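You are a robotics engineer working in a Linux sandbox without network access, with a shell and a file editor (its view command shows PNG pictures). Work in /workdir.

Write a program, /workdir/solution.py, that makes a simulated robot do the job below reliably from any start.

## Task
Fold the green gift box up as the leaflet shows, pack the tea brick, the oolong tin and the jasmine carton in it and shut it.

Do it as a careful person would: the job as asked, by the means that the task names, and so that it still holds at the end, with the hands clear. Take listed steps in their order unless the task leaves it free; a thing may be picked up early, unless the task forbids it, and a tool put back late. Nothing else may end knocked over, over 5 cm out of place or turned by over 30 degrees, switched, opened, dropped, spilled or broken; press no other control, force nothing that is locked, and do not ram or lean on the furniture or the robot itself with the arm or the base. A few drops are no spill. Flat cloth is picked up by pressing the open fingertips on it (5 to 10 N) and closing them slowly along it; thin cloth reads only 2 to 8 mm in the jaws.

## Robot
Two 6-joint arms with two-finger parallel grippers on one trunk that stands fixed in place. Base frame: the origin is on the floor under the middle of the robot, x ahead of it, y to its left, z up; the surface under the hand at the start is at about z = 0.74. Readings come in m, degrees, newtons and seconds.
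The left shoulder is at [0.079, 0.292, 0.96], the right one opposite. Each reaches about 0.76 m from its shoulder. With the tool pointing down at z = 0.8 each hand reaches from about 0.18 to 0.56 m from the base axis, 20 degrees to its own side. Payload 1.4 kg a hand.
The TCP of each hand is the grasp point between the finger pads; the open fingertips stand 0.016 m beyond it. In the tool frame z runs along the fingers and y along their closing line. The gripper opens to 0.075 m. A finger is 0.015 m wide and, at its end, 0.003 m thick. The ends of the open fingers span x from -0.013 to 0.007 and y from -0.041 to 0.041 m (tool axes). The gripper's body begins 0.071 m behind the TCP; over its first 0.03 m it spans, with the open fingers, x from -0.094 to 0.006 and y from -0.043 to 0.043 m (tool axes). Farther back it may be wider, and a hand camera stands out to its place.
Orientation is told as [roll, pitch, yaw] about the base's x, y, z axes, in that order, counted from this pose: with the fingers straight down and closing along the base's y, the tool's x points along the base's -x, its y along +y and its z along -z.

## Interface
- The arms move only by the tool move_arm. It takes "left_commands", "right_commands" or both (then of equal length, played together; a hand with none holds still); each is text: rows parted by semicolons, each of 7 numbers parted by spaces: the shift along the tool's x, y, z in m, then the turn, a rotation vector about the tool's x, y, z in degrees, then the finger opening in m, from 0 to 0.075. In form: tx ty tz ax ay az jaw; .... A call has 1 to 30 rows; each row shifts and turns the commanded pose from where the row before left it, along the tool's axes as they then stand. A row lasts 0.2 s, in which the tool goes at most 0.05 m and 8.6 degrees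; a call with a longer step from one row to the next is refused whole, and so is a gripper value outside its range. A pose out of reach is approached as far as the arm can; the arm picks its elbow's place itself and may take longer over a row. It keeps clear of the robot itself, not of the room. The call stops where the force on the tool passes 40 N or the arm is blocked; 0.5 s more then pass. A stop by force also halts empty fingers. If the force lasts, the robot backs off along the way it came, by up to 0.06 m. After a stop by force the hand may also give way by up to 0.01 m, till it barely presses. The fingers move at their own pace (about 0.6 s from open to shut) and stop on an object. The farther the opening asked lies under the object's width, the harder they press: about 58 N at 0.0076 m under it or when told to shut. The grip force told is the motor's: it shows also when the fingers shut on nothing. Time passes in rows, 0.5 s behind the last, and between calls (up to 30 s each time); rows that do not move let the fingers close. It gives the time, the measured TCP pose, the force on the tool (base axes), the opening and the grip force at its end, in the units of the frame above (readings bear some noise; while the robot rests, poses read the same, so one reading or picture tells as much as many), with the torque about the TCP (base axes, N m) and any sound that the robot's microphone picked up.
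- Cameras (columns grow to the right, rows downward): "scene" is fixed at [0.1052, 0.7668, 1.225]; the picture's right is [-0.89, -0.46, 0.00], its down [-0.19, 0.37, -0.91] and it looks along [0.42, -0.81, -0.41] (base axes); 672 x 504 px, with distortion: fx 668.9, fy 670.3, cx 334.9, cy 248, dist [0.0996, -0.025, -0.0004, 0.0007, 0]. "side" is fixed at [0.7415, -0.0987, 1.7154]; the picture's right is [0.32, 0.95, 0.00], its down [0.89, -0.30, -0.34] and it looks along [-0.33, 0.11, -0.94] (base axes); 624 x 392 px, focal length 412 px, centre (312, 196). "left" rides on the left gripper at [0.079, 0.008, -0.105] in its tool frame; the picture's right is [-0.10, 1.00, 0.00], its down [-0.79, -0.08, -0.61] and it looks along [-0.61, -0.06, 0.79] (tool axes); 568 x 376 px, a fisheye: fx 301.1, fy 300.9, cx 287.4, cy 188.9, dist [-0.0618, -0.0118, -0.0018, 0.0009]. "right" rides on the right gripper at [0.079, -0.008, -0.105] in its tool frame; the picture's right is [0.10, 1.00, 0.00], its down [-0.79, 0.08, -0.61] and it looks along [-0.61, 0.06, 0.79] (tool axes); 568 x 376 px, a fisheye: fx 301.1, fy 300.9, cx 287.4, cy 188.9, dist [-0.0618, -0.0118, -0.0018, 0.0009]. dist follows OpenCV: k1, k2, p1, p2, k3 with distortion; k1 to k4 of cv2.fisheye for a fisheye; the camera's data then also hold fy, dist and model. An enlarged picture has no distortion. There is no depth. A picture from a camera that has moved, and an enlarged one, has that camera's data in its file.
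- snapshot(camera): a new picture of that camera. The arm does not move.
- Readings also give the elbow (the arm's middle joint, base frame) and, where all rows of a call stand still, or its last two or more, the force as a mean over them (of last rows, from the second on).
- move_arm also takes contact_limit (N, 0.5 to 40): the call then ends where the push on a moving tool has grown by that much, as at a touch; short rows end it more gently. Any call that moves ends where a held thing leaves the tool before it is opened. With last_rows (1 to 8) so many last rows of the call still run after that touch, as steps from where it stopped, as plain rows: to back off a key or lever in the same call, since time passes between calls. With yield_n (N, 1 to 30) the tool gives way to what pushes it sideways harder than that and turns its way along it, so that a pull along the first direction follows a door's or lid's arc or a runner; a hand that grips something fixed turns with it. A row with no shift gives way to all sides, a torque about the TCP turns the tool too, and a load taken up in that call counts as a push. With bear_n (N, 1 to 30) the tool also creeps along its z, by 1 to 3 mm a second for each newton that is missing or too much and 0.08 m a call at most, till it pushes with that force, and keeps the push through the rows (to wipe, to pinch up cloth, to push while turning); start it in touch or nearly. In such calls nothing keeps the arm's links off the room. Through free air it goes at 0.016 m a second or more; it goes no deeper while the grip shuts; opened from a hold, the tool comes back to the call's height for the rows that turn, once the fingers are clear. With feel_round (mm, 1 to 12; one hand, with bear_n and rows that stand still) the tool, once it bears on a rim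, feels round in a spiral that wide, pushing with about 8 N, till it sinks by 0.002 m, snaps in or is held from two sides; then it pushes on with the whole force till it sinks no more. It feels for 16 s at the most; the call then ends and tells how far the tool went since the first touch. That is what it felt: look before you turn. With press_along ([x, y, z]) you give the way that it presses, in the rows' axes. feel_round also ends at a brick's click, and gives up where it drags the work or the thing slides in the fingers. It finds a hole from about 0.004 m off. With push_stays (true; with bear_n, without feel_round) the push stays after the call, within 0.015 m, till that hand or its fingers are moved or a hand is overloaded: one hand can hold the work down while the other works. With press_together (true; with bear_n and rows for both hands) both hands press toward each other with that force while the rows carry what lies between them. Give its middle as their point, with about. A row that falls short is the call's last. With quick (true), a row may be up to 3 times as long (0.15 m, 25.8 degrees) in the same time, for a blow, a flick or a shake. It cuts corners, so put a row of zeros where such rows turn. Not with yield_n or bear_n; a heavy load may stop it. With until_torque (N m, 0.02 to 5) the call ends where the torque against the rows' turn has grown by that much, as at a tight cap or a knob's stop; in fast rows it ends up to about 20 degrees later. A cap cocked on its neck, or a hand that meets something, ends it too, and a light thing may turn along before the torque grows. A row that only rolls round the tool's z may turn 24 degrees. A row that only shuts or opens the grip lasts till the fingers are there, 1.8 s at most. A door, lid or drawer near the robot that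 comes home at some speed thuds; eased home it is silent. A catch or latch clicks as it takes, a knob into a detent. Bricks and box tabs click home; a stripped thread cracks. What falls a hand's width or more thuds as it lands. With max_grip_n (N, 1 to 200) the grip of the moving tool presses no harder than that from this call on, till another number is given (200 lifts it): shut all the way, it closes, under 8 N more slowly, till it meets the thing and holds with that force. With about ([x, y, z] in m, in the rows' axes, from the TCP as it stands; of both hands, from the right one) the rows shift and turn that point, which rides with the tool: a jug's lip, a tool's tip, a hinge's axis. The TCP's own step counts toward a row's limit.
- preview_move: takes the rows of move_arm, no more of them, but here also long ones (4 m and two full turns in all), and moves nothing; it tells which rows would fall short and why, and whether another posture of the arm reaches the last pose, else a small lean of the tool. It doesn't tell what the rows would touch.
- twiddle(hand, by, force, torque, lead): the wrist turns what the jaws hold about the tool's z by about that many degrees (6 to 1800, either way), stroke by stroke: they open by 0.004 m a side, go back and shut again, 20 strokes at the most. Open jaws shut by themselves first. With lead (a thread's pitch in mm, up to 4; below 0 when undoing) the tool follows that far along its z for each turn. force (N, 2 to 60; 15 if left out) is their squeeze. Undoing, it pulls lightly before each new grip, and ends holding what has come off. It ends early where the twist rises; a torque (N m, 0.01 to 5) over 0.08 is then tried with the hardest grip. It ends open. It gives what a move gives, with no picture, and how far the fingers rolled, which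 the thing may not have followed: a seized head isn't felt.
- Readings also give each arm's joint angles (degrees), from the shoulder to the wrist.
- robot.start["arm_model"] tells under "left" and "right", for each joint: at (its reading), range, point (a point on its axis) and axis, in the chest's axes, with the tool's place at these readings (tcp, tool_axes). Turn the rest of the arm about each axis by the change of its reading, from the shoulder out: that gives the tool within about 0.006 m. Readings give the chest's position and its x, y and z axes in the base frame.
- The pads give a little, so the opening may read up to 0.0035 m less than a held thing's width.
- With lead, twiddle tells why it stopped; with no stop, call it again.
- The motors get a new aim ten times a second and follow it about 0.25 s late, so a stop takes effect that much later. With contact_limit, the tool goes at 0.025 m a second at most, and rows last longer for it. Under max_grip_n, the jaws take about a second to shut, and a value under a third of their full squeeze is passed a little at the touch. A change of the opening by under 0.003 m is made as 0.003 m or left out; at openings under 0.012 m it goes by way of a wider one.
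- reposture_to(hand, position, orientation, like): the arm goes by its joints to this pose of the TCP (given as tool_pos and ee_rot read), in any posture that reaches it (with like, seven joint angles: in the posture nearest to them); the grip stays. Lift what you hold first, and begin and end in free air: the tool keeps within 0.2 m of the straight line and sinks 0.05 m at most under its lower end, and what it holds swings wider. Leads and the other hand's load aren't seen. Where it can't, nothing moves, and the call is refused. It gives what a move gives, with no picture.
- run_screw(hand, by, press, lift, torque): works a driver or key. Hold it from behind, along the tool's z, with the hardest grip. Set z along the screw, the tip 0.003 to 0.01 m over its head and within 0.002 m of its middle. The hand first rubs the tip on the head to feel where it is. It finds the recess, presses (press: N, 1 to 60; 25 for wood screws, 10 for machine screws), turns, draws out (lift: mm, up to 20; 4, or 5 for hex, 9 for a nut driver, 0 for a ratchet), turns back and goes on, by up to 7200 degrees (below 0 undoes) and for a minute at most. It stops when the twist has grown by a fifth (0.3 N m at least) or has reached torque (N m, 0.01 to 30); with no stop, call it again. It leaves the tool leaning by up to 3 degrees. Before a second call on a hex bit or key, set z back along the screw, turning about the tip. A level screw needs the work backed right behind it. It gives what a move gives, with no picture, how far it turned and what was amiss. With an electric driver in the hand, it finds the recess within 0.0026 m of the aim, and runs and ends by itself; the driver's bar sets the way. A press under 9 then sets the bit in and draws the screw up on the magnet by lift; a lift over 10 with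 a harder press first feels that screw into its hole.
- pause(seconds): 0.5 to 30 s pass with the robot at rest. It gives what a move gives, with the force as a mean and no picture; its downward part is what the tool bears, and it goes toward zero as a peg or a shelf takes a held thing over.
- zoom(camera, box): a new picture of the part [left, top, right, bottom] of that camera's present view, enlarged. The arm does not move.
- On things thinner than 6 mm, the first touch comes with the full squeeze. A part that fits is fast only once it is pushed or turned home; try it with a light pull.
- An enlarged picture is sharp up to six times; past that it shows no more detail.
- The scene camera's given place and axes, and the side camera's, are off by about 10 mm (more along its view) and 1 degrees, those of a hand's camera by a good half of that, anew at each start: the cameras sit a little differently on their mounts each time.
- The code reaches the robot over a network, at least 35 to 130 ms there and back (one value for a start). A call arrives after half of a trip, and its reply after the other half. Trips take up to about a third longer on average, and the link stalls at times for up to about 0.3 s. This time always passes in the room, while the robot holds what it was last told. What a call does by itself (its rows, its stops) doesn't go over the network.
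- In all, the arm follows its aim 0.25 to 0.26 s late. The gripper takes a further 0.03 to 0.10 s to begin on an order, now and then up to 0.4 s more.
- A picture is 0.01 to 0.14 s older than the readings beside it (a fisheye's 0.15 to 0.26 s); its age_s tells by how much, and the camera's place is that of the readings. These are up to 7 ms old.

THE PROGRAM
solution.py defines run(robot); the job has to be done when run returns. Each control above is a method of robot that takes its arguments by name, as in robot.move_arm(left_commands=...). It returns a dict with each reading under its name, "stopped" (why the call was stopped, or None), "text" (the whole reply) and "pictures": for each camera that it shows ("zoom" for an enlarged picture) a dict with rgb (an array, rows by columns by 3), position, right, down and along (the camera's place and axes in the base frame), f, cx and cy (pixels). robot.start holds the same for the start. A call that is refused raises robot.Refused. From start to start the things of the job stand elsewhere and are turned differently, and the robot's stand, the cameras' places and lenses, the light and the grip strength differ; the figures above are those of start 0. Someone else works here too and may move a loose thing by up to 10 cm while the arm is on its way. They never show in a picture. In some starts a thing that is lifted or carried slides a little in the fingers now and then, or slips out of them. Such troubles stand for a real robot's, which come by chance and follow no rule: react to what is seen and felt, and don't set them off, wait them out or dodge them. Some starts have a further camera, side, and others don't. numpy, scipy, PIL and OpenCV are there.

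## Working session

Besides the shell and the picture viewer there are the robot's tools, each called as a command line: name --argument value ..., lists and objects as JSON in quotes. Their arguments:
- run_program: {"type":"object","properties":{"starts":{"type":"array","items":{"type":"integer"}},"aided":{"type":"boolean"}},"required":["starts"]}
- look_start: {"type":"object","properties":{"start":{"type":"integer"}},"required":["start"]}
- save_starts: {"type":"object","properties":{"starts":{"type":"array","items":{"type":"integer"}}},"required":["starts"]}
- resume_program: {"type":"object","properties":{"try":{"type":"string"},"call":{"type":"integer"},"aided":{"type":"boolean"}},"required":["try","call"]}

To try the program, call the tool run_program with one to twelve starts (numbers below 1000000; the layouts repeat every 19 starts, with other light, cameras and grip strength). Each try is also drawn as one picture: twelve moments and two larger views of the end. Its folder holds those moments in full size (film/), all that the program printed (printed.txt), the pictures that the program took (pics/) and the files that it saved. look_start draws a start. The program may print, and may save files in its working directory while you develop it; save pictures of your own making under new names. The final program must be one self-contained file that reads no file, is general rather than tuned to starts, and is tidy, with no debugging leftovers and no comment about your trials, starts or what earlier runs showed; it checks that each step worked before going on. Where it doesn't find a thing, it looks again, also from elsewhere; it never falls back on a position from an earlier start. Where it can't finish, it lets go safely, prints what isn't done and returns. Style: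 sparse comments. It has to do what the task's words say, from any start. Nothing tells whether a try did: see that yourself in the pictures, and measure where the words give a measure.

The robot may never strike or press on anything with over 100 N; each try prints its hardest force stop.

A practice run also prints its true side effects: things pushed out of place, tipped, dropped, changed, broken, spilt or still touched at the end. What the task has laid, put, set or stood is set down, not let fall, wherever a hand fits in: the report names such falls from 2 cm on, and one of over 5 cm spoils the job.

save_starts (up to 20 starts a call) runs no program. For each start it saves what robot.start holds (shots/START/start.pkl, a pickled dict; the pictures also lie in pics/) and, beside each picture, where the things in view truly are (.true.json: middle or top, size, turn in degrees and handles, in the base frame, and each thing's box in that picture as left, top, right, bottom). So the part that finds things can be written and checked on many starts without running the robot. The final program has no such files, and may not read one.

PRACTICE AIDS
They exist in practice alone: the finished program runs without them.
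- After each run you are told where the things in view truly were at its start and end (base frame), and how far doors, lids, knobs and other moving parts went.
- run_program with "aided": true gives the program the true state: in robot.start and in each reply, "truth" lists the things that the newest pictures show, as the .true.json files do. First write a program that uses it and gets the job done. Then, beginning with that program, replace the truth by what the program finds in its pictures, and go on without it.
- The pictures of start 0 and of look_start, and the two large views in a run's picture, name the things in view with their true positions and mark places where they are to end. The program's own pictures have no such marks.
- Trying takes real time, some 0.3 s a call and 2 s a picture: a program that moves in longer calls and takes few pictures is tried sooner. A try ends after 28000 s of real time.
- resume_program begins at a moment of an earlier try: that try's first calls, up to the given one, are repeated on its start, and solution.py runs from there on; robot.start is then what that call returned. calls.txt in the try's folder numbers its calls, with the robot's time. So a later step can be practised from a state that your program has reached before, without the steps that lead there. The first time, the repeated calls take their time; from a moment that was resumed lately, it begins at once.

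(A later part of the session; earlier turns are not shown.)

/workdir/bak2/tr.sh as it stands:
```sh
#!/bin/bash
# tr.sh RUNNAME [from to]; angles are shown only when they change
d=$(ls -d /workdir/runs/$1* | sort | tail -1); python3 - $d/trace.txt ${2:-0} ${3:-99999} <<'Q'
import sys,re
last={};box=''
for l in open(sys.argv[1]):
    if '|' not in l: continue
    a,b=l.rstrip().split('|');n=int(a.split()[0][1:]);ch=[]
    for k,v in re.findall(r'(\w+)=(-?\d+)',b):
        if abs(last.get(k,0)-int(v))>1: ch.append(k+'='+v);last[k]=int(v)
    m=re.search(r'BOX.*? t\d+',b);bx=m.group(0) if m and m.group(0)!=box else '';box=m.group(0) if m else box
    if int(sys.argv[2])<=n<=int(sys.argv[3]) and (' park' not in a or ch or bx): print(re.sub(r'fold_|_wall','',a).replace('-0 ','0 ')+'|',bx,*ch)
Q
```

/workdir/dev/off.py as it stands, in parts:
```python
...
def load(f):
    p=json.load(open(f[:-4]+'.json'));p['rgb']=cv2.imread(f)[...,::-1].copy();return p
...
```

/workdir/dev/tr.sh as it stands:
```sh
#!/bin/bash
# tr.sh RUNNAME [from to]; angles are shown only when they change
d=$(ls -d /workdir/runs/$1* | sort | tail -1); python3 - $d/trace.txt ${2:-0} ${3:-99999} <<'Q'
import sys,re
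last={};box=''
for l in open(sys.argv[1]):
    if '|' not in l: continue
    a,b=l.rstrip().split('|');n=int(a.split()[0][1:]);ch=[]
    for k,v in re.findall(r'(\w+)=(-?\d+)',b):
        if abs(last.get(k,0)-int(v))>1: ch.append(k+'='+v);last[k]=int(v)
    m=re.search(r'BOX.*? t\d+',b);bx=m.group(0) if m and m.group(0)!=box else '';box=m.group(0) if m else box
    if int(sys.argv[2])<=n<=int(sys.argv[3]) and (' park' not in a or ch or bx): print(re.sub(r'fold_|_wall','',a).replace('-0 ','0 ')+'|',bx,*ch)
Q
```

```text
truly, at the start (base frame, m): green gift box middle [0.373, 0.059, 0.741], turned -157.0 degrees; tea brick middle [0.244, 0.307, 0.75], turned 79.0 degrees; green gift box inside top [0.374, 0.055, 0.743], turned -157.0 degrees; oolong tin middle [0.358, 0.473, 0.751], turned 177.0 degrees; jasmine carton middle [0.255, -0.301, 0.751], turned 59.0 degrees; green gift box right outer wall middle [0.261, 0.01, 0.741], turned to -0.0 degrees (shut 90.0, open 0.0); green gift box right back ear middle [0.301, -0.062, 0.741], turned to 0.0 degrees (shut 90.0, open 0.0); green gift box right wall top middle [0.231, -0.003, 0.741], turned to 0.0 degrees (shut 90.0, open 0.0); green gift box right inner wall middle [0.202, -0.016, 0.741], turned to 0.0 degrees (shut 90.0, open 0.0); green gift box right front ear middle [0.236, 0.088, 0.741], turned to -0.0 degrees (shut 90.0, open 0.0); green gift box right lid wing middle [0.344, -0.134, 0.741], turned to 0.0 degrees (shut 90.0, open 0.0); green gift box back wall middle [0.406, -0.018, 0.741], turned to -0.0 degrees (shut 90.0, open 0.0); green gift box front wall middle [0.34, 0.135, 0.741], turned to 0.0 degrees (shut 90.0, open 0.0); green gift box lid middle [0.438, -0.092, 0.741], turned to -0.0 degrees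 (shut 90.0, open 0.0); green gift box tuck flap middle [0.469, -0.163, 0.741], turned to -0.0 degrees (shut 90.0, open 0.0); green gift box left back ear middle [0.51, 0.029, 0.741], turned to 0.0 degrees (shut 90.0, open 0.0)
truly, at the end (base frame, m): green gift box middle [0.373, 0.059, 0.741], turned -157.0 degrees; tea brick middle [0.181, 0.279, 0.75], turned 71.0 degrees; green gift box inside top [0.374, 0.055, 0.743], turned -157.0 degrees; oolong tin middle [0.358, 0.473, 0.751], turned 177.0 degrees; jasmine carton middle [0.255, -0.301, 0.751], turned 59.0 degrees; green gift box front wall middle [0.34, 0.135, 0.741], turned to 0.0 degrees (shut 90.0, open 0.0); green gift box right lid wing middle [0.344, -0.134, 0.741], turned to 0.0 degrees (shut 90.0, open 0.0); green gift box right front ear middle [0.236, 0.088, 0.741], turned to -0.0 degrees (shut 90.0, open 0.0); green gift box right outer wall middle [0.261, 0.01, 0.741], turned to -0.0 degrees (shut 90.0, open 0.0); green gift box left front ear middle [0.445, 0.179, 0.741], turned to -0.0 degrees (shut 90.0, open 0.0); green gift box tuck flap middle [0.469, -0.163, 0.741], turned to -0.0 degrees (shut 90.0, open 0.0); green gift box right back ear middle [0.301, -0.062, 0.741], turned to 0.0 degrees (shut 90.0, open 0.0); green gift box right wall top middle [0.231, -0.003, 0.741], turned to 0.0 degrees (shut 90.0, open 0.0); green gift box lid middle [0.438, -0.092, 0.741], turned to -0.0 degrees (shut 90.0, open 0.0); green gift box left outer wall middle [0.485, 0.107, 0.741], turned to -0.0 degrees (shut 90.0, open 0.0); green gift box back wall middle [0.406, -0.018, 0.741], turned to -0.0 degrees (shut 90.0, open 0.0)
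truly, parts that move: green gift box right outer wall turns from 90 (shut) to 0 (open) degrees: -0 at the start, -0 to -0 on the way, -0 at the end; green gift box right back ear turns from 90 (shut) to 0 (open) degrees: 0 at the start, 0 to 0 on the way, 0 at the end; green gift box right wall top turns from 90 (shut) to 0 (open) degrees: 0 at the start, 0 to 0 on the way, 0 at the end; green gift box right inner wall turns from 90 (shut) to 0 (open) degrees: 0 at the start, 0 to 0 on the way, 0 at the end; green gift box right front ear turns from 90 (shut) to 0 (open) degrees: -0 at the start, -0 to -0 on the way, -0 at the end; green gift box right lid wing turns from 90 (shut) to 0 (open) degrees: 0 at the start, 0 to 0 on the way, 0 at the end; green gift box back wall turns from 90 (shut) to 0 (open) degrees: -0 at the start, -0 to -0 on the way, -0 at the end; green gift box front wall turns from 90 (shut) to 0 (open) degrees: 0 at the start, 0 to 0 on the way, 0 at the end
; #112 right hand out of reach, approached as far as the arm can: row 1 (row 1: the arm would meet the robot's body; short by 0.017 m and; #127 found(15) tea 575 -429; #127 take tea 0/15; HITCH #127 the right hand cannot reach a pose that it needs [('stow', 1738), ('shift', 1537), ('carry', 1945), ('carry', 1506), ('approach', 1485)]
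#166 found(39) tea 7 -577; #166 take tea 150/-20; #167 right hand out of reach, approached as far as the arm can: row 11 (row 11: the arm would meet the robot's body; short by 0.017 m a; #168 right hand out of reach, approached as far as the arm can: row 1 (row 1: the arm would meet the robot's body; short by 0.01 m and ; #169 right hand out of reach, approached as far as the arm can: row 1 (row 1: the arm would meet the robot's body; short by 0.01 m and ; HITCH #169 the way of the right hand is blocked [('stow', 1738), ('shift', 1537), ('carry', 1945), ('carry', 1506), ('approach', 1485)]
#172 right hand out of reach, approached as far as the arm can: row 3 (row 3: the arm would meet the robot's body; short by 0.024 m and; #173 right hand out of reach, approached as far as the arm can: row 1 (row 1: the arm would meet the robot's body; short by 0.027 m and; #174 right hand out of reach, approached as far as the arm can: row 1 (row 1: the arm would meet the robot's body; short by 0.027 m and; #215 found(41) tea 7 -579; #215 take tea 150/-20; #216 right hand out of reach, approached as far as the arm can: row 11 (row 11: the arm would meet the robot's body; short by 0.016 m a; #217 right hand out of reach, approached as far as the arm can: row 1 (row 1: the arm would meet the robot's body; short by 0.008 m and; #218 right hand out of reach, approached as far as the arm can: row 1 (row 1: the arm would meet the robot's body; short by 0.016 m and; HITCH #218 the way of the right hand is blocked [('stow', 1738), ('shift', 1537), ('carry', 1945), ('carry', 1506), ('approach', 1485)]
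#221 right hand out of reach, approached as far as the arm can: row 3 (row 3: the arm would meet the robot's body; short by 0.024 m and; #222 right hand out of reach, approached as far as the arm can: row 1 (row 1: the arm would meet the robot's body; short by 0.026 m and; #223 right hand out of reach, approached as far as the arm can: row 1 (row 1: the arm would meet the robot's body; short by 0.025 m and; #264 found(41) tea 7 -577; GIVEUP the tea brick could not be set aside [('main', 1997), ('perform', 1865), ('clear_table', 1742), ('repeat', 1717)]

start 43: the program ran to its end; ended at 1178 s after 690 calls; force stops 0; side effects: none; picture: runs/079_start43/film.png
truly, at the start (base frame, m): green gift box middle [0.446, 0.052, 0.741], turned -73.0 degrees; tea brick middle [0.381, 0.357, 0.75], turned 10.0 degrees; green gift box inside top [0.45, 0.053, 0.743], turned -73.0 degrees; oolong tin middle [0.604, 0.382, 0.751], turned 175.0 degrees; jasmine carton middle [0.427, -0.235, 0.751], turned 30.0 degrees; green gift box left inner wall middle [0.392, 0.231, 0.741], turned to 0.0 degrees (shut 90.0, open 0.0); green gift box left wall top middle [0.401, 0.2, 0.741], turned to 0.0 degrees (shut 90.0, open 0.0); green gift box left front ear middle [0.335, 0.137, 0.741], turned to -0.0 degrees (shut 90.0, open 0.0); green gift box left outer wall middle [0.41, 0.169, 0.741], turned to -0.0 degrees (shut 90.0, open 0.0); green gift box left back ear middle [0.491, 0.185, 0.741], turned to 0.0 degrees (shut 90.0, open 0.0); green gift box front wall middle [0.367, 0.028, 0.741], turned to 0.0 degrees (shut 90.0, open 0.0); green gift box left lid wing middle [0.574, 0.199, 0.741], turned to 0.0 degrees (shut 90.0, open 0.0); green gift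 box back wall middle [0.526, 0.076, 0.741], turned to -0.0 degrees (shut 90.0, open 0.0); green gift box lid middle [0.604, 0.1, 0.741], turned to -0.0 degrees (shut 90.0, open 0.0); green gift box right front ear middle [0.401, -0.08, 0.741], turned to -0.0 degrees (shut 90.0, open 0.0); green gift box right inner wall middle [0.501, -0.126, 0.741], turned to 0.0 degrees (shut 90.0, open 0.0)
truly, at the end (base frame, m): green gift box middle [0.347, -0.018, 0.741], turned -91.0 degrees; tea brick middle [0.361, 0.034, 0.753], turned 78.0 degrees; green gift box inside top [0.351, -0.018, 0.743], turned -91.0 degrees; oolong tin middle [0.354, -0.011, 0.754], turned 83.0 degrees; jasmine carton middle [0.351, -0.064, 0.754], turned 88.0 degrees; green gift box right wall top middle [0.346, -0.108, 0.8], turned to 81.2 degrees (shut 90.0, open 0.0); green gift box left wall top middle [0.349, 0.072, 0.8], turned to 89.1 degrees (shut 90.0, open 0.0); green gift box right lid wing middle [0.347, -0.101, 0.776], turned to 89.0 degrees (shut 90.0, open 0.0); green gift box right outer wall middle [0.346, -0.112, 0.771], turned to 89.6 degrees (shut 90.0, open 0.0); green gift box right front ear middle [0.315, -0.108, 0.769], turned to 89.5 degrees (shut 90.0, open 0.0); green gift box right inner wall middle [0.346, -0.105, 0.772], turned to 98.0 degrees (shut 90.0, open 0.0); green gift box left outer wall middle [0.349, 0.075, 0.771], turned to 89.5 degrees (shut 90.0, open 0.0); green gift box left front ear middle [0.319, 0.072, 0.769], turned to 89.5 degrees (shut 90.0, open 0.0); green gift box left lid wing middle [0.35, 0.063, 0.776], turned to 90.6 degrees (shut 90.0, open 0.0); green gift box left inner wall middle [0.349, 0.068, 0.771], turned to 90.2 degrees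 (shut 90.0, open 0.0); green gift box right back ear middle [0.376, -0.109, 0.769], turned to 89.5 degrees (shut 90.0, open 0.0)
truly, parts that move: green gift box left inner wall turns from 90 (shut) to 0 (open) degrees: 0 at the start, 0 to 110.4 on the way, 90.2 at the end; green gift box left wall top turns from 90 (shut) to 0 (open) degrees: 0 at the start, -0.1 to 99.5 on the way, 89.1 at the end; green gift box left front ear turns from 90 (shut) to 0 (open) degrees: -0 at the start, -29.1 to 148.8 on the way, 89.5 at the end; green gift box left outer wall turns from 90 (shut) to 0 (open) degrees: -0 at the start, -0 to 90.4 on the way, 89.5 at the end; green gift box left back ear turns from 90 (shut) to 0 (open) degrees: 0 at the start, -37.5 to 149.7 on the way, 89.5 at the end; green gift box front wall turns from 90 (shut) to 0 (open) degrees: 0 at the start, 0 to 148.9 on the way, 89.3 at the end; green gift box left lid wing turns from 90 (shut) to 0 (open) degrees: 0 at the start, 0 to 153.5 on the way, 90.6 at the end; green gift box back wall turns from 90 (shut) to 0 (open) degrees: -0 at the start, -0.1 to 149.2 on the way, 91 at the end
#26 stopped in row 8 (right hand): the arm was blocked; the commanded pose is now the measured one; #38 found(5) tea 1 6 ool -1 21 jas 29 14; #38 take ool 165/30; #51 take tea 180/15; #67 take jas 180/15; #182 418 1 -176 fix 14 11 -1; misfit 0.8 31 sights 1/0.3 1/0.2
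#198 tuck=5; #214 tuck=15; #231 back=55; #259 back=88 Lbe=-19 Rbe=-19; #275 front=5; #291 front=14 back=76; #307 421 -8 -177 front=23; #334 front=89 back=72 Lfe=-12 Rfe=-13 Lbe=-14; #347 379 -7 -91; #372 front=78 Rfe=86 Rbe=87; #397 Lfe=90 Lbe=90; #448 click, click; #459 front=89 back=88 Rfe=90 Rbe=90 Rout=90 Rtop=84 Rinn=96; #504 Lout=92 Ltop=84 Linn=96; #517; #521 click, click; #528; #528 take tea 0/30; #547; in -34 8; #547 take ool 0/30; #566; in -5 5; #566 take jas 0/30; #585 366 -7 -88; in 48 6; #608 tuck=10 Rwin=90; #631 Lwin=91; #656 360 -9 -90 lid=-11 tuck=64; #690 lid=93 tuck=117 ag0.76 tuck!117/88; DONE 690 cpu 136
tea tilt 0 in box -52 13 13; ool tilt 0 in box -7 7 14; jas tilt 0 in box 46 5 14;

start 48: the program ran to its end; ended at 183 s after 131 calls; force stops 0; side effects: none; picture: runs/079_start48/film.png
truly, at the start (base frame, m): green gift box middle [0.323, -0.007, 0.741], turned -83.0 degrees; tea brick middle [0.539, 0.239, 0.75], turned 44.0 degrees; green gift box inside top [0.327, -0.007, 0.743], turned -83.0 degrees; oolong tin middle [0.277, 0.282, 0.751], turned -34.0 degrees; jasmine carton middle [0.229, -0.263, 0.751], turned -2.0 degrees; green gift box front wall middle [0.241, -0.018, 0.741], turned to 0.0 degrees (shut 90.0, open 0.0); green gift box left inner wall middle [0.3, 0.178, 0.741], turned to 0.0 degrees (shut 90.0, open 0.0); green gift box left wall top middle [0.304, 0.146, 0.741], turned to 0.0 degrees (shut 90.0, open 0.0); green gift box right front ear middle [0.256, -0.13, 0.741], turned to -0.0 degrees (shut 90.0, open 0.0); green gift box left outer wall middle [0.308, 0.114, 0.741], turned to -0.0 degrees (shut 90.0, open 0.0); green gift box right outer wall middle [0.338, -0.129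, 0.741], turned to -0.0 degrees (shut 90.0, open 0.0); green gift box left back ear middle [0.39, 0.116, 0.741], turned to 0.0 degrees (shut 90.0, open 0.0); green gift box right wall top middle [0.342, -0.161, 0.741], turned to 0.0 degrees (shut 90.0, open 0.0); green gift box left front ear middle [0.228, 0.095, 0.741], turned to -0.0 degrees (shut 90.0, open 0.0); green gift box back wall middle [0.405, 0.003, 0.741], turned to -0.0 degrees (shut 90.0, open 0.0); green gift box right inner wall middle [0.346, -0.193, 0.741], turned to 0.0 degrees (shut 90.0, open 0.0)
truly, at the end (base frame, m): green gift box middle [0.323, -0.007, 0.741], turned -83.0 degrees; tea brick middle [0.539, 0.239, 0.75], turned 44.0 degrees; green gift box inside top [0.327, -0.007, 0.743], turned -83.0 degrees; oolong tin middle [0.366, 0.404, 0.751], turned -91.0 degrees; jasmine carton middle [0.229, -0.263, 0.751], turned -2.0 degrees; green gift box left inner wall middle [0.3, 0.178, 0.741], turned to 0.0 degrees (shut 90.0, open 0.0); green gift box right inner wall middle [0.346, -0.193, 0.741], turned to 0.0 degrees (shut 90.0, open 0.0); green gift box right wall top middle [0.342, -0.161, 0.741], turned to 0.0 degrees (shut 90.0, open 0.0); green gift box left wall top middle [0.304, 0.146, 0.741], turned to 0.0 degrees (shut 90.0, open 0.0); green gift box right outer wall middle [0.338, -0.129, 0.741], turned to -0.0 degrees (shut 90.0, open 0.0); green gift box right front ear middle [0.256, -0.13, 0.741], turned to -0.0 degrees (shut 90.0, open 0.0); green gift box right back ear middle [0.418, -0.11, 0.741], turned to 0.0 degrees (shut 90.0, open 0.0); green gift box left outer wall middle [0.308, 0.114, 0.741], turned to -0.0 degrees (shut 90.0, open 0.0); green gift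 box left back ear middle [0.39, 0.116, 0.741], turned to 0.0 degrees (shut 90.0, open 0.0); green gift box left lid wing middle [0.474, 0.116, 0.741], turned to 0.0 degrees (shut 90.0, open 0.0); green gift box front wall middle [0.241, -0.018, 0.741], turned to 0.0 degrees (shut 90.0, open 0.0)
truly, parts that move: green gift box front wall turns from 90 (shut) to 0 (open) degrees: 0 at the start, 0 to 0 on the way, 0 at the end; green gift box left inner wall turns from 90 (shut) to 0 (open) degrees: 0 at the start, 0 to 0 on the way, 0 at the end; green gift box left wall top turns from 90 (shut) to 0 (open) degrees: 0 at the start, 0 to 0 on the way, 0 at the end; green gift box right front ear turns from 90 (shut) to 0 (open) degrees: -0 at the start, -0 to -0 on the way, -0 at the end; green gift box left outer wall turns from 90 (shut) to 0 (open) degrees: -0 at the start, -0 to -0 on the way, -0 at the end; green gift box right outer wall turns from 90 (shut) to 0 (open) degrees: -0 at the start, -0 to -0 on the way, -0 at the end; green gift box left back ear turns from 90 (shut) to 0 (open) degrees: 0 at the start, 0 to 0 on the way, 0 at the end; green gift box right wall top turns from 90 (shut) to 0 (open) degrees: 0 at the start, 0 to 0 on the way, 0 at the end
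#53 found(24) tea 5 0 ool 9 0 jas 20 1; #53 take ool 0/15; #66 take ool 0/15; #79 take ool 0/15; #92 take ool 0/15; #105 take ool 0/15; #118 take ool 0/15; GIVEUP the oolong tin could not be set aside [('main', 1997), ('perform', 1865), ('clear_table', 1742), ('repeat', 1717)]

start 50: the program ran to its end; ended at 1512 s after 858 calls; force stops 0; side effects: none; picture: runs/079_start50/film.png
truly, at the start (base frame, m): green gift box middle [0.44, -0.048, 0.741], turned -104.0 degrees; tea brick middle [0.539, 0.261, 0.75], turned -2.0 degrees; green gift box inside top [0.444, -0.048, 0.743], turned -104.0 degrees; oolong tin middle [0.648, 0.217, 0.751], turned 87.0 degrees; jasmine carton middle [0.554, -0.305, 0.751], turned -167.0 degrees; green gift box right front ear middle [0.334, -0.139, 0.741], turned to -0.0 degrees (shut 90.0, open 0.0); green gift box front wall middle [0.36, -0.028, 0.741], turned to 0.0 degrees (shut 90.0, open 0.0); green gift box right outer wall middle [0.412, -0.167, 0.741], turned to -0.0 degrees (shut 90.0, open 0.0); green gift box right wall top middle [0.404, -0.198, 0.741], turned to 0.0 degrees (shut 90.0, open 0.0); green gift box right inner wall middle [0.397, -0.229, 0.741], turned to 0.0 degrees (shut 90.0, open 0.0); green gift box left front ear middle [0.388, 0.082, 0.741], turned to -0.0 degrees (shut 90.0, open 0.0); green gift box right back ear middle [0.493, -0.177, 0.741], turned to 0.0 degrees (shut 90.0, open 0.0); green gift box back wall middle [0.521, -0.067, 0.741], turned to -0.0 degrees (shut 90.0, open 0.0); green gift box left outer wall middle [0.469, 0.072, 0.741], turned to -0.0 degrees (shut 90.0, open 0.0); green gift box left wall top middle [0.477, 0.103, 0.741],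 turned to 0.0 degrees (shut 90.0, open 0.0); green gift box left inner wall middle [0.484, 0.134, 0.741], turned to 0.0 degrees (shut 90.0, open 0.0)
truly, at the end (base frame, m): green gift box middle [0.455, 0.027, 0.741], turned -85.0 degrees; tea brick middle [0.465, 0.085, 0.753], turned -93.0 degrees; green gift box inside top [0.459, 0.027, 0.743], turned -85.0 degrees; oolong tin middle [0.465, 0.036, 0.754], turned 91.0 degrees; jasmine carton middle [0.467, -0.025, 0.754], turned -80.0 degrees; green gift box tuck flap middle [0.408, 0.023, 0.879], turned to -24.4 degrees (shut 90.0, open 0.0); green gift box left lid wing middle [0.445, 0.109, 0.811], turned to 88.9 degrees (shut 90.0, open 0.0); green gift box left wall top middle [0.447, 0.117, 0.8], turned to 84.4 degrees (shut 90.0, open 0.0); green gift box lid middle [0.465, 0.028, 0.829], turned to 55.5 degrees (shut 90.0, open 0.0); green gift box right lid wing middle [0.46, -0.053, 0.811], turned to 95.9 degrees (shut 90.0, open 0.0); green gift box left front ear middle [0.416, 0.114, 0.769], turned to 89.5 degrees (shut 90.0, open 0.0); green gift box left outer wall middle [0.447, 0.12, 0.771], turned to 89.5 degrees (shut 90.0, open 0.0); green gift box left inner wall middle [0.447, 0.113, 0.772], turned to 94.8 degrees (shut 90.0, open 0.0); green gift box right wall top middle [0.463, -0.063, 0.799], turned to 90.8 degrees (shut 90.0, open 0.0); green gift box left back ear middle [0.477, 0.119, 0.769], turned to 89.5 degrees (shut 90.0, open 0.0); green gift box right front ear middle [0.433, -0.066, 0.769], turned to 89.5 degrees (shut 90.0, open 0.0)
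truly, parts that move: green gift box right front ear turns from 90 (shut) to 0 (open) degrees: -0 at the start, -30.2 to 146.7 on the way, 89.5 at the end; green gift box front wall turns from 90 (shut) to 0 (open) degrees: 0 at the start, 0 to 147.5 on the way, 89.5 at the end; green gift box right outer wall turns from 90 (shut) to 0 (open) degrees: -0 at the start, -0.1 to 90.4 on the way, 89.5 at the end; green gift box right wall top turns from 90 (shut) to 0 (open) degrees: 0 at the start, 0 to 99.5 on the way, 90.8 at the end; green gift box right inner wall turns from 90 (shut) to 0 (open) degrees: 0 at the start, 0 to 107.7 on the way, 88.5 at the end; green gift box left front ear turns from 90 (shut) to 0 (open) degrees: -0 at the start, -30.2 to 149 on the way, 89.5 at the end; green gift box right back ear turns from 90 (shut) to 0 (open) degrees: 0 at the start, -57.7 to 150.2 on the way, 89.5 at the end; green gift box back wall turns from 90 (shut) to 0 (open) degrees: -0 at the start, -0.1 to 154.6 on the way, 90.7 at the end
#34 found(5) tea -5 -1 ool -4 0 jas -2 10; #34 take jas 0/15; #53 take tea 0/15; #66 take ool 180/15; #184 409 -3 -177 fix -2 4 -0; misfit 0.5 4 sights 2/0.3 2/0.2
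#200 tuck=5; #216 tuck=12; #233 back=58; #262 back=93 Lbe=-32 Rbe=-31; #278 front=7; #294 407 0 -179 front=13 back=78 Lbe=-28; #310 front=21; #338 404 1 180 front=88 Lfe=-14 Rfe=-14 Lbe=-24; #351 367 1 -90 Lbe=-27 Rbe=-27; #376 front=78 Rfe=89 Rbe=91; #401 Lfe=90 Lbe=88; #432 click, click; #442 front=90 back=89 Rout=91 Rtop=84 Rinn=96; #473 click, click; #483 Lout=90 Ltop=84 Linn=96; #483 take tea 0/30; #502; in -36 8; #502 take ool 0/30; #521; in -6 7; #521 take jas 0/30; #540; in 48 4; #563 tuck=9 Rwin=99; #586 Lwin=91 Rwin=91 Rwin!91/98; #610 411 -12 -91 lid=5 tuck=120 ag0.71 tuck!120/45 Rwin!91/97; #626 416 23 -88 back=92 lid=-2 Lout=93 Rwin=98 ag0.70 AGAIN tuck!120/45; #639 375 -0 -89 ag0.71 tuck!120/44; #677 lid=48 ag0.70 AGAIN tuck!120/-22; #711 401 3 -89 lid=54 ag0.70 AGAIN tuck!119/-22; HITCH #716 None None
#749 405 -1 -86 lid=51 ag0.70 AGAIN tuck!120/-24; #782 420 9 -85 lid=54 ag0.69 AGAIN tuck!120/-24; #820 436 20 -84 tuck=105 ag0.75 AGAIN tuck!105/-24; #858 453 31 -84 tuck=120 ag0.73 AGAIN tuck!120/-24; GIVEUP the lid is not shut [('main', 1997), ('perform', 1865), ('shut_lid', 1850), ('repeat', 1717)]

start 53: the program ran to its end; ended at 181 s after 128 calls; force stops 0; side effects: none; picture: runs/079_start53/film.png
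truly, at the start (base frame, m): green gift box middle [0.35, -0.077, 0.741], turned -64.0 degrees; tea brick middle [0.38, 0.293, 0.75], turned -161.0 degrees; green gift box inside top [0.353, -0.076, 0.743], turned -64.0 degrees; oolong tin middle [0.498, 0.216, 0.751], turned -68.0 degrees; jasmine carton middle [0.279, -0.487, 0.751], turned -74.0 degrees; green gift box front wall middle [0.275, -0.113, 0.741], turned to 0.0 degrees (shut 90.0, open 0.0); green gift box right front ear middle [0.326, -0.215, 0.741], turned to -0.0 degrees (shut 90.0, open 0.0); green gift box right outer wall middle [0.403, -0.188, 0.741], turned to -0.0 degrees (shut 90.0, open 0.0); green gift box left inner wall middle [0.269, 0.091, 0.741], turned to 0.0 degrees (shut 90.0, open 0.0); green gift box left wall top middle [0.283, 0.062, 0.741], turned to 0.0 degrees (shut 90.0, open 0.0); green gift box right wall top middle [0.417, -0.217, 0.741], turned to 0.0 degrees (shut 90.0, open 0.0); green gift box left back ear middle [0.374, 0.06, 0.741], turned to 0.0 degrees (shut 90.0, open 0.0); green gift box left outer wall middle [0.297, 0.033, 0.741], turned to -0.0 degrees (shut 90.0, open 0.0); green gift box left front ear middle [0.227, -0.01, 0.741], turned to -0.0 degrees (shut 90.0, open 0.0); green gift box back wall middle [0.425, -0.041, 0.741], turned to -0.0 degrees (shut 90.0, open 0.0); green gift box right back ear middle [0.473, -0.144, 0.741], turned to 0.0 degrees (shut 90.0, open 0.0)
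truly, at the end (base frame, m): green gift box middle [0.35, -0.077, 0.741], turned -64.0 degrees; tea brick middle [0.386, 0.404, 0.75], turned -91.0 degrees; green gift box inside top [0.353, -0.076, 0.743], turned -64.0 degrees; oolong tin middle [0.498, 0.216, 0.751], turned -68.0 degrees; jasmine carton middle [0.376, -0.455, 0.751], turned -90.0 degrees; green gift box right inner wall middle [0.431, -0.245, 0.741], turned to 0.0 degrees (shut 90.0, open 0.0); green gift box right front ear middle [0.326, -0.215, 0.741], turned to -0.0 degrees (shut 90.0, open 0.0); green gift box right wall top middle [0.417, -0.217, 0.741], turned to 0.0 degrees (shut 90.0, open 0.0); green gift box right outer wall middle [0.403, -0.188, 0.741], turned to -0.0 degrees (shut 90.0, open 0.0); green gift box left inner wall middle [0.269, 0.091, 0.741], turned to 0.0 degrees (shut 90.0, open 0.0); green gift box left lid wing middle [0.454, 0.087, 0.741], turned to 0.0 degrees (shut 90.0, open 0.0); green gift box right back ear middle [0.473, -0.144, 0.741], turned to 0.0 degrees (shut 90.0, open 0.0); green gift box left back ear middle [0.374, 0.06, 0.741], turned to 0.0 degrees (shut 90.0, open 0.0); green gift box left wall top middle [0.283, 0.062, 0.741], turned to 0.0 degrees (shut 90.0, open 0.0); green gift box front wall middle [0.275, -0.113, 0.741], turned to 0.0 degrees (shut 90.0, open 0.0); green gift box left outer wall middle [0.297, 0.033, 0.741], turned to -0.0 degrees (shut 90.0, open 0.0)
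truly, parts that move: green gift box front wall turns from 90 (shut) to 0 (open) degrees: 0 at the start, 0 to 0 on the way, 0 at the end; green gift box right front ear turns from 90 (shut) to 0 (open) degrees: -0 at the start, -0 to -0 on the way, -0 at the end; green gift box right outer wall turns from 90 (shut) to 0 (open) degrees: -0 at the start, -0 to -0 on the way, -0 at the end; green gift box left inner wall turns from 90 (shut) to 0 (open) degrees: 0 at the start, 0 to 0 on the way, 0 at the end; green gift box left wall top turns from 90 (shut) to 0 (open) degrees: 0 at the start, 0 to 0 on the way, 0 at the end; green gift box right wall top turns from 90 (shut) to 0 (open) degrees: 0 at the start, 0 to 0 on the way, 0 at the end; green gift box left back ear turns from 90 (shut) to 0 (open) degrees: 0 at the start, 0 to 0 on the way, 0 at the end; green gift box left outer wall turns from 90 (shut) to 0 (open) degrees: -0 at the start, -0 to -0 on the way, -0 at the end
#34 found(5) tea -14 3 ool -10 1 jas -3 13; #34 take jas 0/15; #50 take tea 0/15; #63 take tea 0/15; #76 take tea 0/15; #89 take tea 0/15; #102 take tea 0/15; #115 take tea 0/15; GIVEUP the tea brick could not be set aside [('main', 1997), ('perform', 1865), ('clear_table', 1742), ('repeat', 1717)]

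start 54: the program ran to its end; ended at 170 s after 125 calls; force stops 0; side effects: none; picture: runs/079_start54/film.png
truly, at the start (base frame, m): green gift box middle [0.438, 0.034, 0.741], turned -65.0 degrees; tea brick middle [0.368, 0.323, 0.75], turned -80.0 degrees; green gift box inside top [0.441, 0.036, 0.743], turned -65.0 degrees; oolong tin middle [0.623, 0.285, 0.751], turned -4.0 degrees; jasmine carton middle [0.481, -0.369, 0.751], turned 85.0 degrees; green gift box right front ear middle [0.411, -0.103, 0.741], turned to -0.0 degrees (shut 90.0, open 0.0); green gift box front wall middle [0.363, 0.0, 0.741], turned to 0.0 degrees (shut 90.0, open 0.0); green gift box right outer wall middle [0.489, -0.077, 0.741], turned to -0.0 degrees (shut 90.0, open 0.0); green gift box right wall top middle [0.503, -0.106, 0.741], turned to 0.0 degrees (shut 90.0, open 0.0); green gift box left front ear middle [0.316, 0.103, 0.741], turned to -0.0 degrees (shut 90.0, open 0.0); green gift box right inner wall middle [0.516, -0.135, 0.741], turned to 0.0 degrees (shut 90.0, open 0.0); green gift box left inner wall middle [0.36, 0.204, 0.741], turned to 0.0 degrees (shut 90.0, open 0.0); green gift box left wall top middle [0.373, 0.175, 0.741], turned to 0.0 degrees (shut 90.0, open 0.0); green gift box left outer wall middle [0.386, 0.146, 0.741], turned to -0.0 degrees (shut 90.0, open 0.0); green gift box right back ear middle [0.559, -0.035, 0.741], turned to 0.0 degrees (shut 90.0, open 0.0); green gift box back wall middle [0.513, 0.069, 0.741], turned to -0.0 degrees (shut 90.0, open 0.0)
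truly, at the end (base frame, m): green gift box middle [0.438, 0.034, 0.741], turned -65.0 degrees; tea brick middle [0.363, 0.411, 0.75], turned -89.0 degrees; green gift box inside top [0.441, 0.036, 0.743], turned -65.0 degrees; oolong tin middle [0.623, 0.285, 0.751], turned -4.0 degrees; jasmine carton middle [0.477, -0.442, 0.751], turned 92.0 degrees; green gift box left inner wall middle [0.36, 0.204, 0.741], turned to 0.0 degrees (shut 90.0, open 0.0); green gift box left wall top middle [0.373, 0.175, 0.741], turned to 0.0 degrees (shut 90.0, open 0.0); green gift box left outer wall middle [0.386, 0.146, 0.741], turned to -0.0 degrees (shut 90.0, open 0.0); green gift box left back ear middle [0.464, 0.172, 0.741], turned to 0.0 degrees (shut 90.0, open 0.0); green gift box left lid wing middle [0.544, 0.197, 0.741], turned to 0.0 degrees (shut 90.0, open 0.0); green gift box left front ear middle [0.316, 0.103, 0.741], turned to -0.0 degrees (shut 90.0, open 0.0); green gift box right inner wall middle [0.516, -0.135, 0.741], turned to 0.0 degrees (shut 90.0, open 0.0); green gift box right wall top middle [0.503, -0.106, 0.741], turned to 0.0 degrees (shut 90.0, open 0.0); green gift box right front ear middle [0.411, -0.103, 0.741], turned to -0.0 degrees (shut 90.0, open 0.0); green gift box right outer wall middle [0.489, -0.077, 0.741], turned to -0.0 degrees (shut 90.0, open 0.0); green gift box back wall middle [0.513, 0.069, 0.741], turned to -0.0 degrees (shut 90.0, open 0.0)
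truly, parts that move: green gift box right front ear turns from 90 (shut) to 0 (open) degrees: -0 at the start, -0 to -0 on the way, -0 at the end; green gift box front wall turns from 90 (shut) to 0 (open) degrees: 0 at the start, 0 to 0 on the way, 0 at the end; green gift box right outer wall turns from 90 (shut) to 0 (open) degrees: -0 at the start, -0 to -0 on the way, -0 at the end; green gift box right wall top turns from 90 (shut) to 0 (open) degrees: 0 at the start, 0 to 0 on the way, 0 at the end; green gift box left front ear turns from 90 (shut) to 0 (open) degrees: -0 at the start, -0 to -0 on the way, -0 at the end; green gift box right inner wall turns from 90 (shut) to 0 (open) degrees: 0 at the start, 0 to 0 on the way, 0 at the end; green gift box left inner wall turns from 90 (shut) to 0 (open) degrees: 0 at the start, 0 to 0 on the way, 0 at the end; green gift box left wall top turns from 90 (shut) to 0 (open) degrees: 0 at the start, 0 to 0 on the way, 0 at the end
#34 found(5) tea 6 -6 ool 3 -16 jas -7 -6; #34 take jas 180/15; #47 take tea 0/15; #60 take tea 0/15; #73 take tea 0/15; #86 take tea 0/15; #99 take tea 0/15; #112 take tea 0/15; GIVEUP the tea brick could not be set aside [('main', 1997), ('perform', 1865), ('clear_table', 1742), ('repeat', 1717)]

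start 55: the program ran to its end; ended at 160 s after 115 calls; force stops 0; side effects: none; picture: runs/079_start55/film.png
truly, at the start (base frame, m): green gift box middle [0.358, 0.034, 0.741], turned -125.0 degrees; tea brick middle [0.282, 0.348, 0.75], turned -100.0 degrees; green gift box inside top [0.362, 0.031, 0.743], turned -125.0 degrees; oolong tin middle [0.38, 0.381, 0.751], turned 112.0 degrees; jasmine carton middle [0.331, -0.223, 0.751], turned -103.0 degrees; green gift box right front ear middle [0.226, -0.012, 0.741], turned to -0.0 degrees (shut 90.0, open 0.0); green gift box left front ear middle [0.358, 0.174, 0.741], turned to -0.0 degrees (shut 90.0, open 0.0); green gift box right outer wall middle [0.287, -0.066, 0.741], turned to -0.0 degrees (shut 90.0, open 0.0); green gift box front wall middle [0.291, 0.082, 0.741], turned to 0.0 degrees (shut 90.0, open 0.0); green gift box right wall top middle [0.269, -0.093, 0.741], turned to 0.0 degrees (shut 90.0, open 0.0); green gift box left inner wall middle [0.467, 0.186, 0.741], turned to 0.0 degrees (shut 90.0, open 0.0); green gift box left wall top middle [0.448, 0.16, 0.741], turned to 0.0 degrees (shut 90.0, open 0.0); green gift box right inner wall middle [0.25, -0.118, 0.741], turned to 0.0 degrees (shut 90.0, open 0.0); green gift box right back ear middle [0.359, -0.106, 0.741], turned to 0.0 degrees (shut 90.0, open 0.0); green gift box left outer wall middle [0.429, 0.133, 0.741], turned to -0.0 degrees (shut 90.0, open 0.0); green gift box back wall middle [0.426, -0.015, 0.741], turned to -0.0 degrees (shut 90.0, open 0.0)
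truly, at the end (base frame, m): green gift box middle [0.358, 0.034, 0.741], turned -125.0 degrees; tea brick middle [0.282, 0.348, 0.75], turned -100.0 degrees; green gift box inside top [0.362, 0.031, 0.743], turned -125.0 degrees; oolong tin middle [0.378, 0.402, 0.751], turned 89.0 degrees; jasmine carton middle [0.331, -0.223, 0.751], turned -103.0 degrees; green gift box left front ear middle [0.358, 0.174, 0.741], turned to -0.0 degrees (shut 90.0, open 0.0); green gift box left inner wall middle [0.467, 0.186, 0.741], turned to 0.0 degrees (shut 90.0, open 0.0); green gift box left wall top middle [0.448, 0.16, 0.741], turned to 0.0 degrees (shut 90.0, open 0.0); green gift box right back ear middle [0.359, -0.106, 0.741], turned to 0.0 degrees (shut 90.0, open 0.0); green gift box left outer wall middle [0.429, 0.133, 0.741], turned to -0.0 degrees (shut 90.0, open 0.0); green gift box right lid wing middle [0.433, -0.146, 0.741], turned to 0.0 degrees (shut 90.0, open 0.0); green gift box right inner wall middle [0.25, -0.118, 0.741], turned to 0.0 degrees (shut 90.0, open 0.0); green gift box right wall top middle [0.269, -0.093, 0.741], turned to 0.0 degrees (shut 90.0, open 0.0); green gift box right outer wall middle [0.287, -0.066, 0.741], turned to -0.0 degrees (shut 90.0, open 0.0); green gift box front wall middle [0.291, 0.082, 0.741], turned to 0.0 degrees (shut 90.0, open 0.0); green gift box back wall middle [0.426, -0.015, 0.741], turned to -0.0 degrees (shut 90.0, open 0.0)
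truly, parts that move: green gift box right front ear turns from 90 (shut) to 0 (open) degrees: -0 at the start, -0 to -0 on the way, -0 at the end; green gift box left front ear turns from 90 (shut) to 0 (open) degrees: -0 at the start, -0 to -0 on the way, -0 at the end; green gift box right outer wall turns from 90 (shut) to 0 (open) degrees: -0 at the start, -0 to -0 on the way, -0 at the end; green gift box front wall turns from 90 (shut) to 0 (open) degrees: 0 at the start, 0 to 0 on the way, 0 at the end; green gift box right wall top turns from 90 (shut) to 0 (open) degrees: 0 at the start, 0 to 0 on the way, 0 at the end; green gift box left inner wall turns from 90 (shut) to 0 (open) degrees: 0 at the start, 0 to 0 on the way, 0 at the end; green gift box left wall top turns from 90 (shut) to 0 (open) degrees: 0 at the start, 0 to 0 on the way, 0 at the end; green gift box right inner wall turns from 90 (shut) to 0 (open) degrees: 0 at the start, 0 to 0 on the way, 0 at the end
#34 found(5) tea -10 -8 ool -11 -4 jas -1 3; #34 take ool 180/15; #50 take ool 0/15; #63 take ool 0/15; #76 take ool 0/15; #89 take ool 0/15; #102 take ool 0/15; GIVEUP the oolong tin could not be set aside [('main', 1997), ('perform', 1865), ('clear_table', 1742), ('repeat', 1717)]

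start 56: the program ran to its end; ended at 1203 s after 674 calls; force stops 1, the hardest at 40 N; side effects: none; picture: runs/079_start56/film.png
truly, at the start (base frame, m): green gift box middle [0.481, -0.115, 0.741], turned -92.0 degrees; tea brick middle [0.684, 0.079, 0.75], turned -168.0 degrees; green gift box inside top [0.485, -0.115, 0.743], turned -92.0 degrees; oolong tin middle [0.497, 0.244, 0.751], turned 143.0 degrees; jasmine carton middle [0.418, -0.413, 0.751], turned -86.0 degrees; green gift box right front ear middle [0.394, -0.225, 0.741], turned to -0.0 degrees (shut 90.0, open 0.0); green gift box left front ear middle [0.404, 0.002, 0.741], turned to -0.0 degrees (shut 90.0, open 0.0); green gift box front wall middle [0.398, -0.111, 0.741], turned to 0.0 degrees (shut 90.0, open 0.0); green gift box right outer wall middle [0.476, -0.237, 0.741], turned to -0.0 degrees (shut 90.0, open 0.0); green gift box right wall top middle [0.474, -0.269, 0.741], turned to 0.0 degrees (shut 90.0, open 0.0); green gift box right inner wall middle [0.473, -0.301, 0.741], turned to 0.0 degrees (shut 90.0, open 0.0); green gift box left inner wall middle [0.489, 0.072, 0.741], turned to 0.0 degrees (shut 90.0, open 0.0); green gift box left wall top middle [0.487, 0.04, 0.741], turned to 0.0 degrees (shut 90.0, open 0.0); green gift box left outer wall middle [0.486, 0.008, 0.741], turned to -0.0 degrees (shut 90.0, open 0.0); green gift box right back ear middle [0.558, -0.232, 0.741], turned to 0.0 degrees (shut 90.0, open 0.0); green gift box back wall middle [0.564, -0.118, 0.741], turned to -0.0 degrees (shut 90.0, open 0.0)
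truly, at the end (base frame, m): green gift box middle [0.358, 0.006, 0.741], turned -87.0 degrees; tea brick middle [0.363, 0.061, 0.753], turned -98.0 degrees; green gift box inside top [0.362, 0.007, 0.743], turned -87.0 degrees; oolong tin middle [0.364, 0.013, 0.754], turned 85.0 degrees; jasmine carton middle [0.37, -0.038, 0.754], turned -86.0 degrees; green gift box right wall top middle [0.363, -0.084, 0.8], turned to 81.0 degrees (shut 90.0, open 0.0); green gift box left wall top middle [0.352, 0.096, 0.8], turned to 83.0 degrees (shut 90.0, open 0.0); green gift box right outer wall middle [0.363, -0.087, 0.771], turned to 89.6 degrees (shut 90.0, open 0.0); green gift box right front ear middle [0.332, -0.085, 0.769], turned to 89.5 degrees (shut 90.0, open 0.0); green gift box right lid wing middle [0.363, -0.074, 0.776], turned to 95.3 degrees (shut 90.0, open 0.0); green gift box right inner wall middle [0.363, -0.08, 0.772], turned to 98.2 degrees (shut 90.0, open 0.0); green gift box left outer wall middle [0.352, 0.1, 0.771], turned to 89.6 degrees (shut 90.0, open 0.0); green gift box left lid wing middle [0.354, 0.089, 0.776], turned to 89.0 degrees (shut 90.0, open 0.0); green gift box left front ear middle [0.322, 0.095, 0.769], turned to 89.5 degrees (shut 90.0, open 0.0); green gift box left inner wall middle [0.353, 0.093, 0.772], turned to 96.2 degrees (shut 90.0, open 0.0); green gift box right back ear middle [0.393, -0.082, 0.769], turned to 89.5 degrees (shut 90.0, open 0.0)
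truly, parts that move: green gift box right front ear turns from 90 (shut) to 0 (open) degrees: -0 at the start, -49.2 to 152.2 on the way, 89.5 at the end; green gift box left front ear turns from 90 (shut) to 0 (open) degrees: -0 at the start, -49.2 to 141.4 on the way, 89.5 at the end; green gift box front wall turns from 90 (shut) to 0 (open) degrees: 0 at the start, 0 to 154.3 on the way, 89.3 at the end; green gift box right outer wall turns from 90 (shut) to 0 (open) degrees: -0 at the start, -0.6 to 90.4 on the way, 89.6 at the end; green gift box right wall top turns from 90 (shut) to 0 (open) degrees: 0 at the start, -0.1 to 99.4 on the way, 81 at the end; green gift box right inner wall turns from 90 (shut) to 0 (open) degrees: 0 at the start, 0 to 108.9 on the way, 98.2 at the end; green gift box left inner wall turns from 90 (shut) to 0 (open) degrees: 0 at the start, 0 to 108.1 on the way, 96.2 at the end; green gift box left wall top turns from 90 (shut) to 0 (open) degrees: 0 at the start, -0.2 to 98.6 on the way, 83 at the end
#34 found(5) tea 4 -22 ool 11 -10 jas -13 -4; #34 take jas 0/15; #47 take ool 180/15; #60 take tea 15/44; HITCH #67 a move was stopped [('stow', 1738), ('shift', 1537), ('carry', 1945), ('carry', 1509)]
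#73 left hand out of reach, approached as far as the arm can: row 1 (row 1: the arm is stretched; short by 0.009 m and 1.0 degrees); #82 take tea 15/44; #183 411 -5 179 fix 1 -9 -0; misfit 0.9 5 sights 2/0.4 2/0.2
#199 tuck=6; #215 tuck=14; #232 back=57; #261 back=91 Lbe=-26 Rbe=-26; #277 front=6; #293 412 4 178 front=13 back=77; #309 front=22; #336 416 -14 173 front=92 Lfe=-23 Rfe=-24 Lbe=-22; #349 366 -0 -90; #374 377 6 -84 Rfe=5 Rbe=90; #393 382 9 -82 front=78 Rfe=92; #406 358 1 -89 front=91 ERR 1.0 3.0 -2.3; #431 front=81 back=73 Lfe=85 Lbe=87; #462 click, click; #472 front=88 back=88 Rout=91 Rtop=84 Rinn=96; #501 click, click; #512 Lfe=90 Lbe=90 Lout=91 Ltop=84 Linn=96; #512 take tea 0/30; #531; in -34 4; #531 take ool 0/30; #550; in -8 6; #550 take jas 0/30; #569 361 -0 -88; in 41 7; #592 tuck=9 Rwin=97; #615 Lwin=90 Rwin=91 Rwin!91/96; #640 356 -4 -89 lid=-11 tuck=64 back!90/85 Rwin!91/95; #674 lid=93 tuck=87 ag0.76 Rwin!91/95; DONE 674 cpu 128
tea tilt 0 in box -55 8 13; ool tilt 0 in box -7 6 14; jas tilt 0 in box 45 10 14;
```

```bash
cd /workdir/dev; head -c 2500 ../runs/079_start42/printed.txt; echo; ./tr.sh 079_start42 30 75; cat pv.py; python3 - <<'P'
import pickle
L=pickle.load(open('/workdir/runs/079_start42/log.pkl','rb'));last=None
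for e in L['log']:
    for t in e['reply'].get('truth') or []:
        if t['name']=='tea brick' and t['centre']!=last: last=t['centre'];print(e['n'],e['control'],t['centre'],t['yaw'])
P
```

```text
#34 found(5) tea -14 3 ool -18 -1 jas -2 10; #34 take tea 150/-20; #49 left hand out of reach, approached as far as the arm can: row 1 (row 1: the arm would meet the robot's body; short by 0.002 m and ; #50 left hand out of reach, approached as far as the arm can: row 1 (row 1: the arm would meet the robot's body; short by 0.003 m and ; #51 left hand out of reach, approached as far as the arm can: row 1 (row 1: the arm would meet the robot's body; short by 0.004 m and ; #65 found(14) tea 575 -428; #65 take tea 0/15; HITCH #65 the right hand cannot reach a pose that it needs [('stow', 1738), ('shift', 1537), ('carry', 1945), ('carry', 1506), ('approach', 1485)]
#104 found(39) tea 7 -578; #104 take tea 30/-20; #105 right hand out of reach, approached as far as the arm can: row 9 (row 9: the arm would meet the robot's body; short by 0.003 m and; #106 right hand out of reach, approached as far as the arm can: row 1 (row 1: the arm would meet the robot's body; short by 0.007 m and; #107 right hand out of reach, approached as far as the arm can: row 1 (row 1: the arm would meet the robot's body; short by 0.006 m and; HITCH #107 the way of the right hand is blocked [('stow', 1738), ('shift', 1537), ('carry', 1945), ('carry', 1506), ('approach', 1485)]
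#110 right hand out of reach, approached as far as the arm can: row 3 (row 3: the arm would meet the robot's body; short by 0.015 m and; #111 right hand out of reach, approached as far as the arm can: row 1 (row 1: the arm would meet the robot's body; short by 0.018 m and; #112 right hand out of reach, approached as far as the arm can: row 1 (row 1: the arm would meet the robot's body; short by 0.017 m and; #127 found(15) tea 575 -429; #127 take tea 0/15; HITCH #127 the right hand cannot reach a pose that it needs [('stow', 1738), ('shift', 1537), ('carry', 1945), ('carry', 1506), ('approach', 1485)]
#166 found(39) tea 7 -577; #166 take tea 150/-20; #167 right hand out of reach, approached as far as the arm can: row 11 (row 11: the arm would meet the robot's body; short by 0.017 m a; #168 right hand out of reach, approached as far as the arm can: row 1 (row 1: the arm would meet the robot's body; short by 0.01 m and ; #169 right hand out of reach, approached as far as the arm can: row 1 (row 1: the arm would meet the robot's body; short by 0.01 m and ; HITCH #169 the way of the right hand is blocked [('stow', 1738), ('shift', 1537), ('carry', 1945), ('carry', 1506), ('approach', 1485)]
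#172 right hand out of reach, 
#35 approach:1485 l 14 -268 83 f 0 -1 -1 g75 | BOX -7 9 -0 y-2 t0
#38 carry:1509 l 24 -286 20 f 0 -5 -13 g72 | 
#39 carry:1510 l 24 -286 19 f 0 -7 -18 g72 | 
#40 carry:1511 l 40 -305 21 f 0 -3 -12 g0 | 
#41 release:1500 l 33 -306 21 f 0 1 -7 g75 | 
#42 release:1501 l 24 -291 96 f 0 1 2 g75 | 
#43 approach:1485 l 17 -275 83 f 0 0 0 g75 | 
#46 approach:1485 l 78 -266 83 f 0 0 -1 g75 | 
#49 approach:1485 l 80 -268 83 f 0 0 0 g75 STOP | 
#50 approach:1485 l 80 -268 83 f 0 0 0 g75 STOP | 
#51 approach:1485 l 80 -268 83 f 0 0 0 g75 STOP | 
#60 outlooks:1114 l -76 -312 248 f 0 0 1 g75 | 
#73 outlooks:1114 l -76 -312 247 f 0 0 2 g75 | 
from t19 import *
# pv.py COLS SCALE run:call ...
ims=[];lab=[];C={}
for a in sys.argv[3:]:
    r,ks=a.split(':');S=C.setdefault(r,shots(r)[1])
    for k in ks.split(','):
        lo,hi=(k.split('-')*2)[:2]
        for e,f in S:
            if int(lo)<=e['n']<=int(hi): ims.append(f);lab.append(str(e['n']))
mont(ims,int(sys.argv[1]),float(sys.argv[2]),'/workdir/view/a.png',lab)
1 move_arm [0.244, 0.307, 0.75] 79.0
38 move_arm [0.206, 0.276, 0.75] 76.0
40 move_arm [0.2, 0.301, 0.752] 73.0
41 move_arm [0.181, 0.279, 0.75] 71.0
```

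```bash
cd /workdir/dev; python3 pv.py 3 0.8 079_start42:36-37,44-48,52-66; python3 - <<'P'
import pickle,numpy as np
np.set_printoptions(precision=3,suppress=True)
L=pickle.load(open('/workdir/runs/079_start42/log.pkl','rb'));last=None
for e in L['log']:
    if 33<e['n']<52: print(e['n'],e['control'],e['reply'].get('clock'),e['reply'].get('left_tool_pos'),e['extra']['items']['tea brick'][:2,3] if 'tea brick' in e['extra']['items'] else '',[ (t['centre'],t['yaw']) for t in e['reply'].get('truth') or [] if t['name']=='tea brick'])
P
```

```text
34 zoom None None [0.23 0.31] [([0.244, 0.307, 0.75], 79.0)]
35 move_arm 49.9 [0.2576, 0.2896, 0.8355] [0.23 0.31] [([0.244, 0.307, 0.75], 79.0)]
36 pause 51.2 [0.2575, 0.2898, 0.8351] [0.23 0.31] [([0.244, 0.307, 0.75], 79.0)]
37 snapshot None None [0.23 0.31] [([0.244, 0.307, 0.75], 79.0)]
38 move_arm 53.6 [0.2422, 0.3023, 0.771] [0.226 0.311] [([0.206, 0.276, 0.75], 76.0)]
39 move_arm 54.4 [0.2416, 0.3025, 0.7703] [0.226 0.311] [([0.206, 0.276, 0.75], 76.0)]
40 move_arm 57.1 [0.2205, 0.3133, 0.7708] [0.226 0.311] [([0.2, 0.301, 0.752], 73.0)]
41 move_arm 58.5 [0.2264, 0.3163, 0.7711] [0.226 0.311] [([0.181, 0.279, 0.75], 71.0)]
42 move_arm 60.1 [0.2389, 0.3071, 0.8481] [0.226 0.311] [([0.181, 0.279, 0.75], 71.0)]
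43 move_arm 61.5 [0.2517, 0.2947, 0.8353] [0.226 0.311] [([0.181, 0.279, 0.75], 71.0)]
44 pause 62.8 [0.2518, 0.2949, 0.8355] [0.226 0.311] [([0.181, 0.279, 0.75], 71.0)]
45 snapshot None None [0.226 0.311] [([0.181, 0.279, 0.75], 71.0)]
46 move_arm 66.0 [0.2003, 0.2764, 0.8356] [0.173 0.267] [([0.181, 0.279, 0.75], 71.0)]
47 pause 67.4 [0.2003, 0.2764, 0.8357] [0.173 0.267] [([0.181, 0.279, 0.75], 71.0)]
48 snapshot None None [0.173 0.267] [([0.181, 0.279, 0.75], 71.0)]
49 move_arm 68.8 [0.1974, 0.2776, 0.8358] [0.171 0.269] [([0.181, 0.279, 0.75], 71.0)]
50 move_arm 69.6 [0.1973, 0.2778, 0.8358] [0.171 0.269] [([0.181, 0.279, 0.75], 71.0)]
51 move_arm 70.4 [0.1973, 0.2778, 0.8358] [0.171 0.269] [([0.181, 0.279, 0.75], 71.0)]
```

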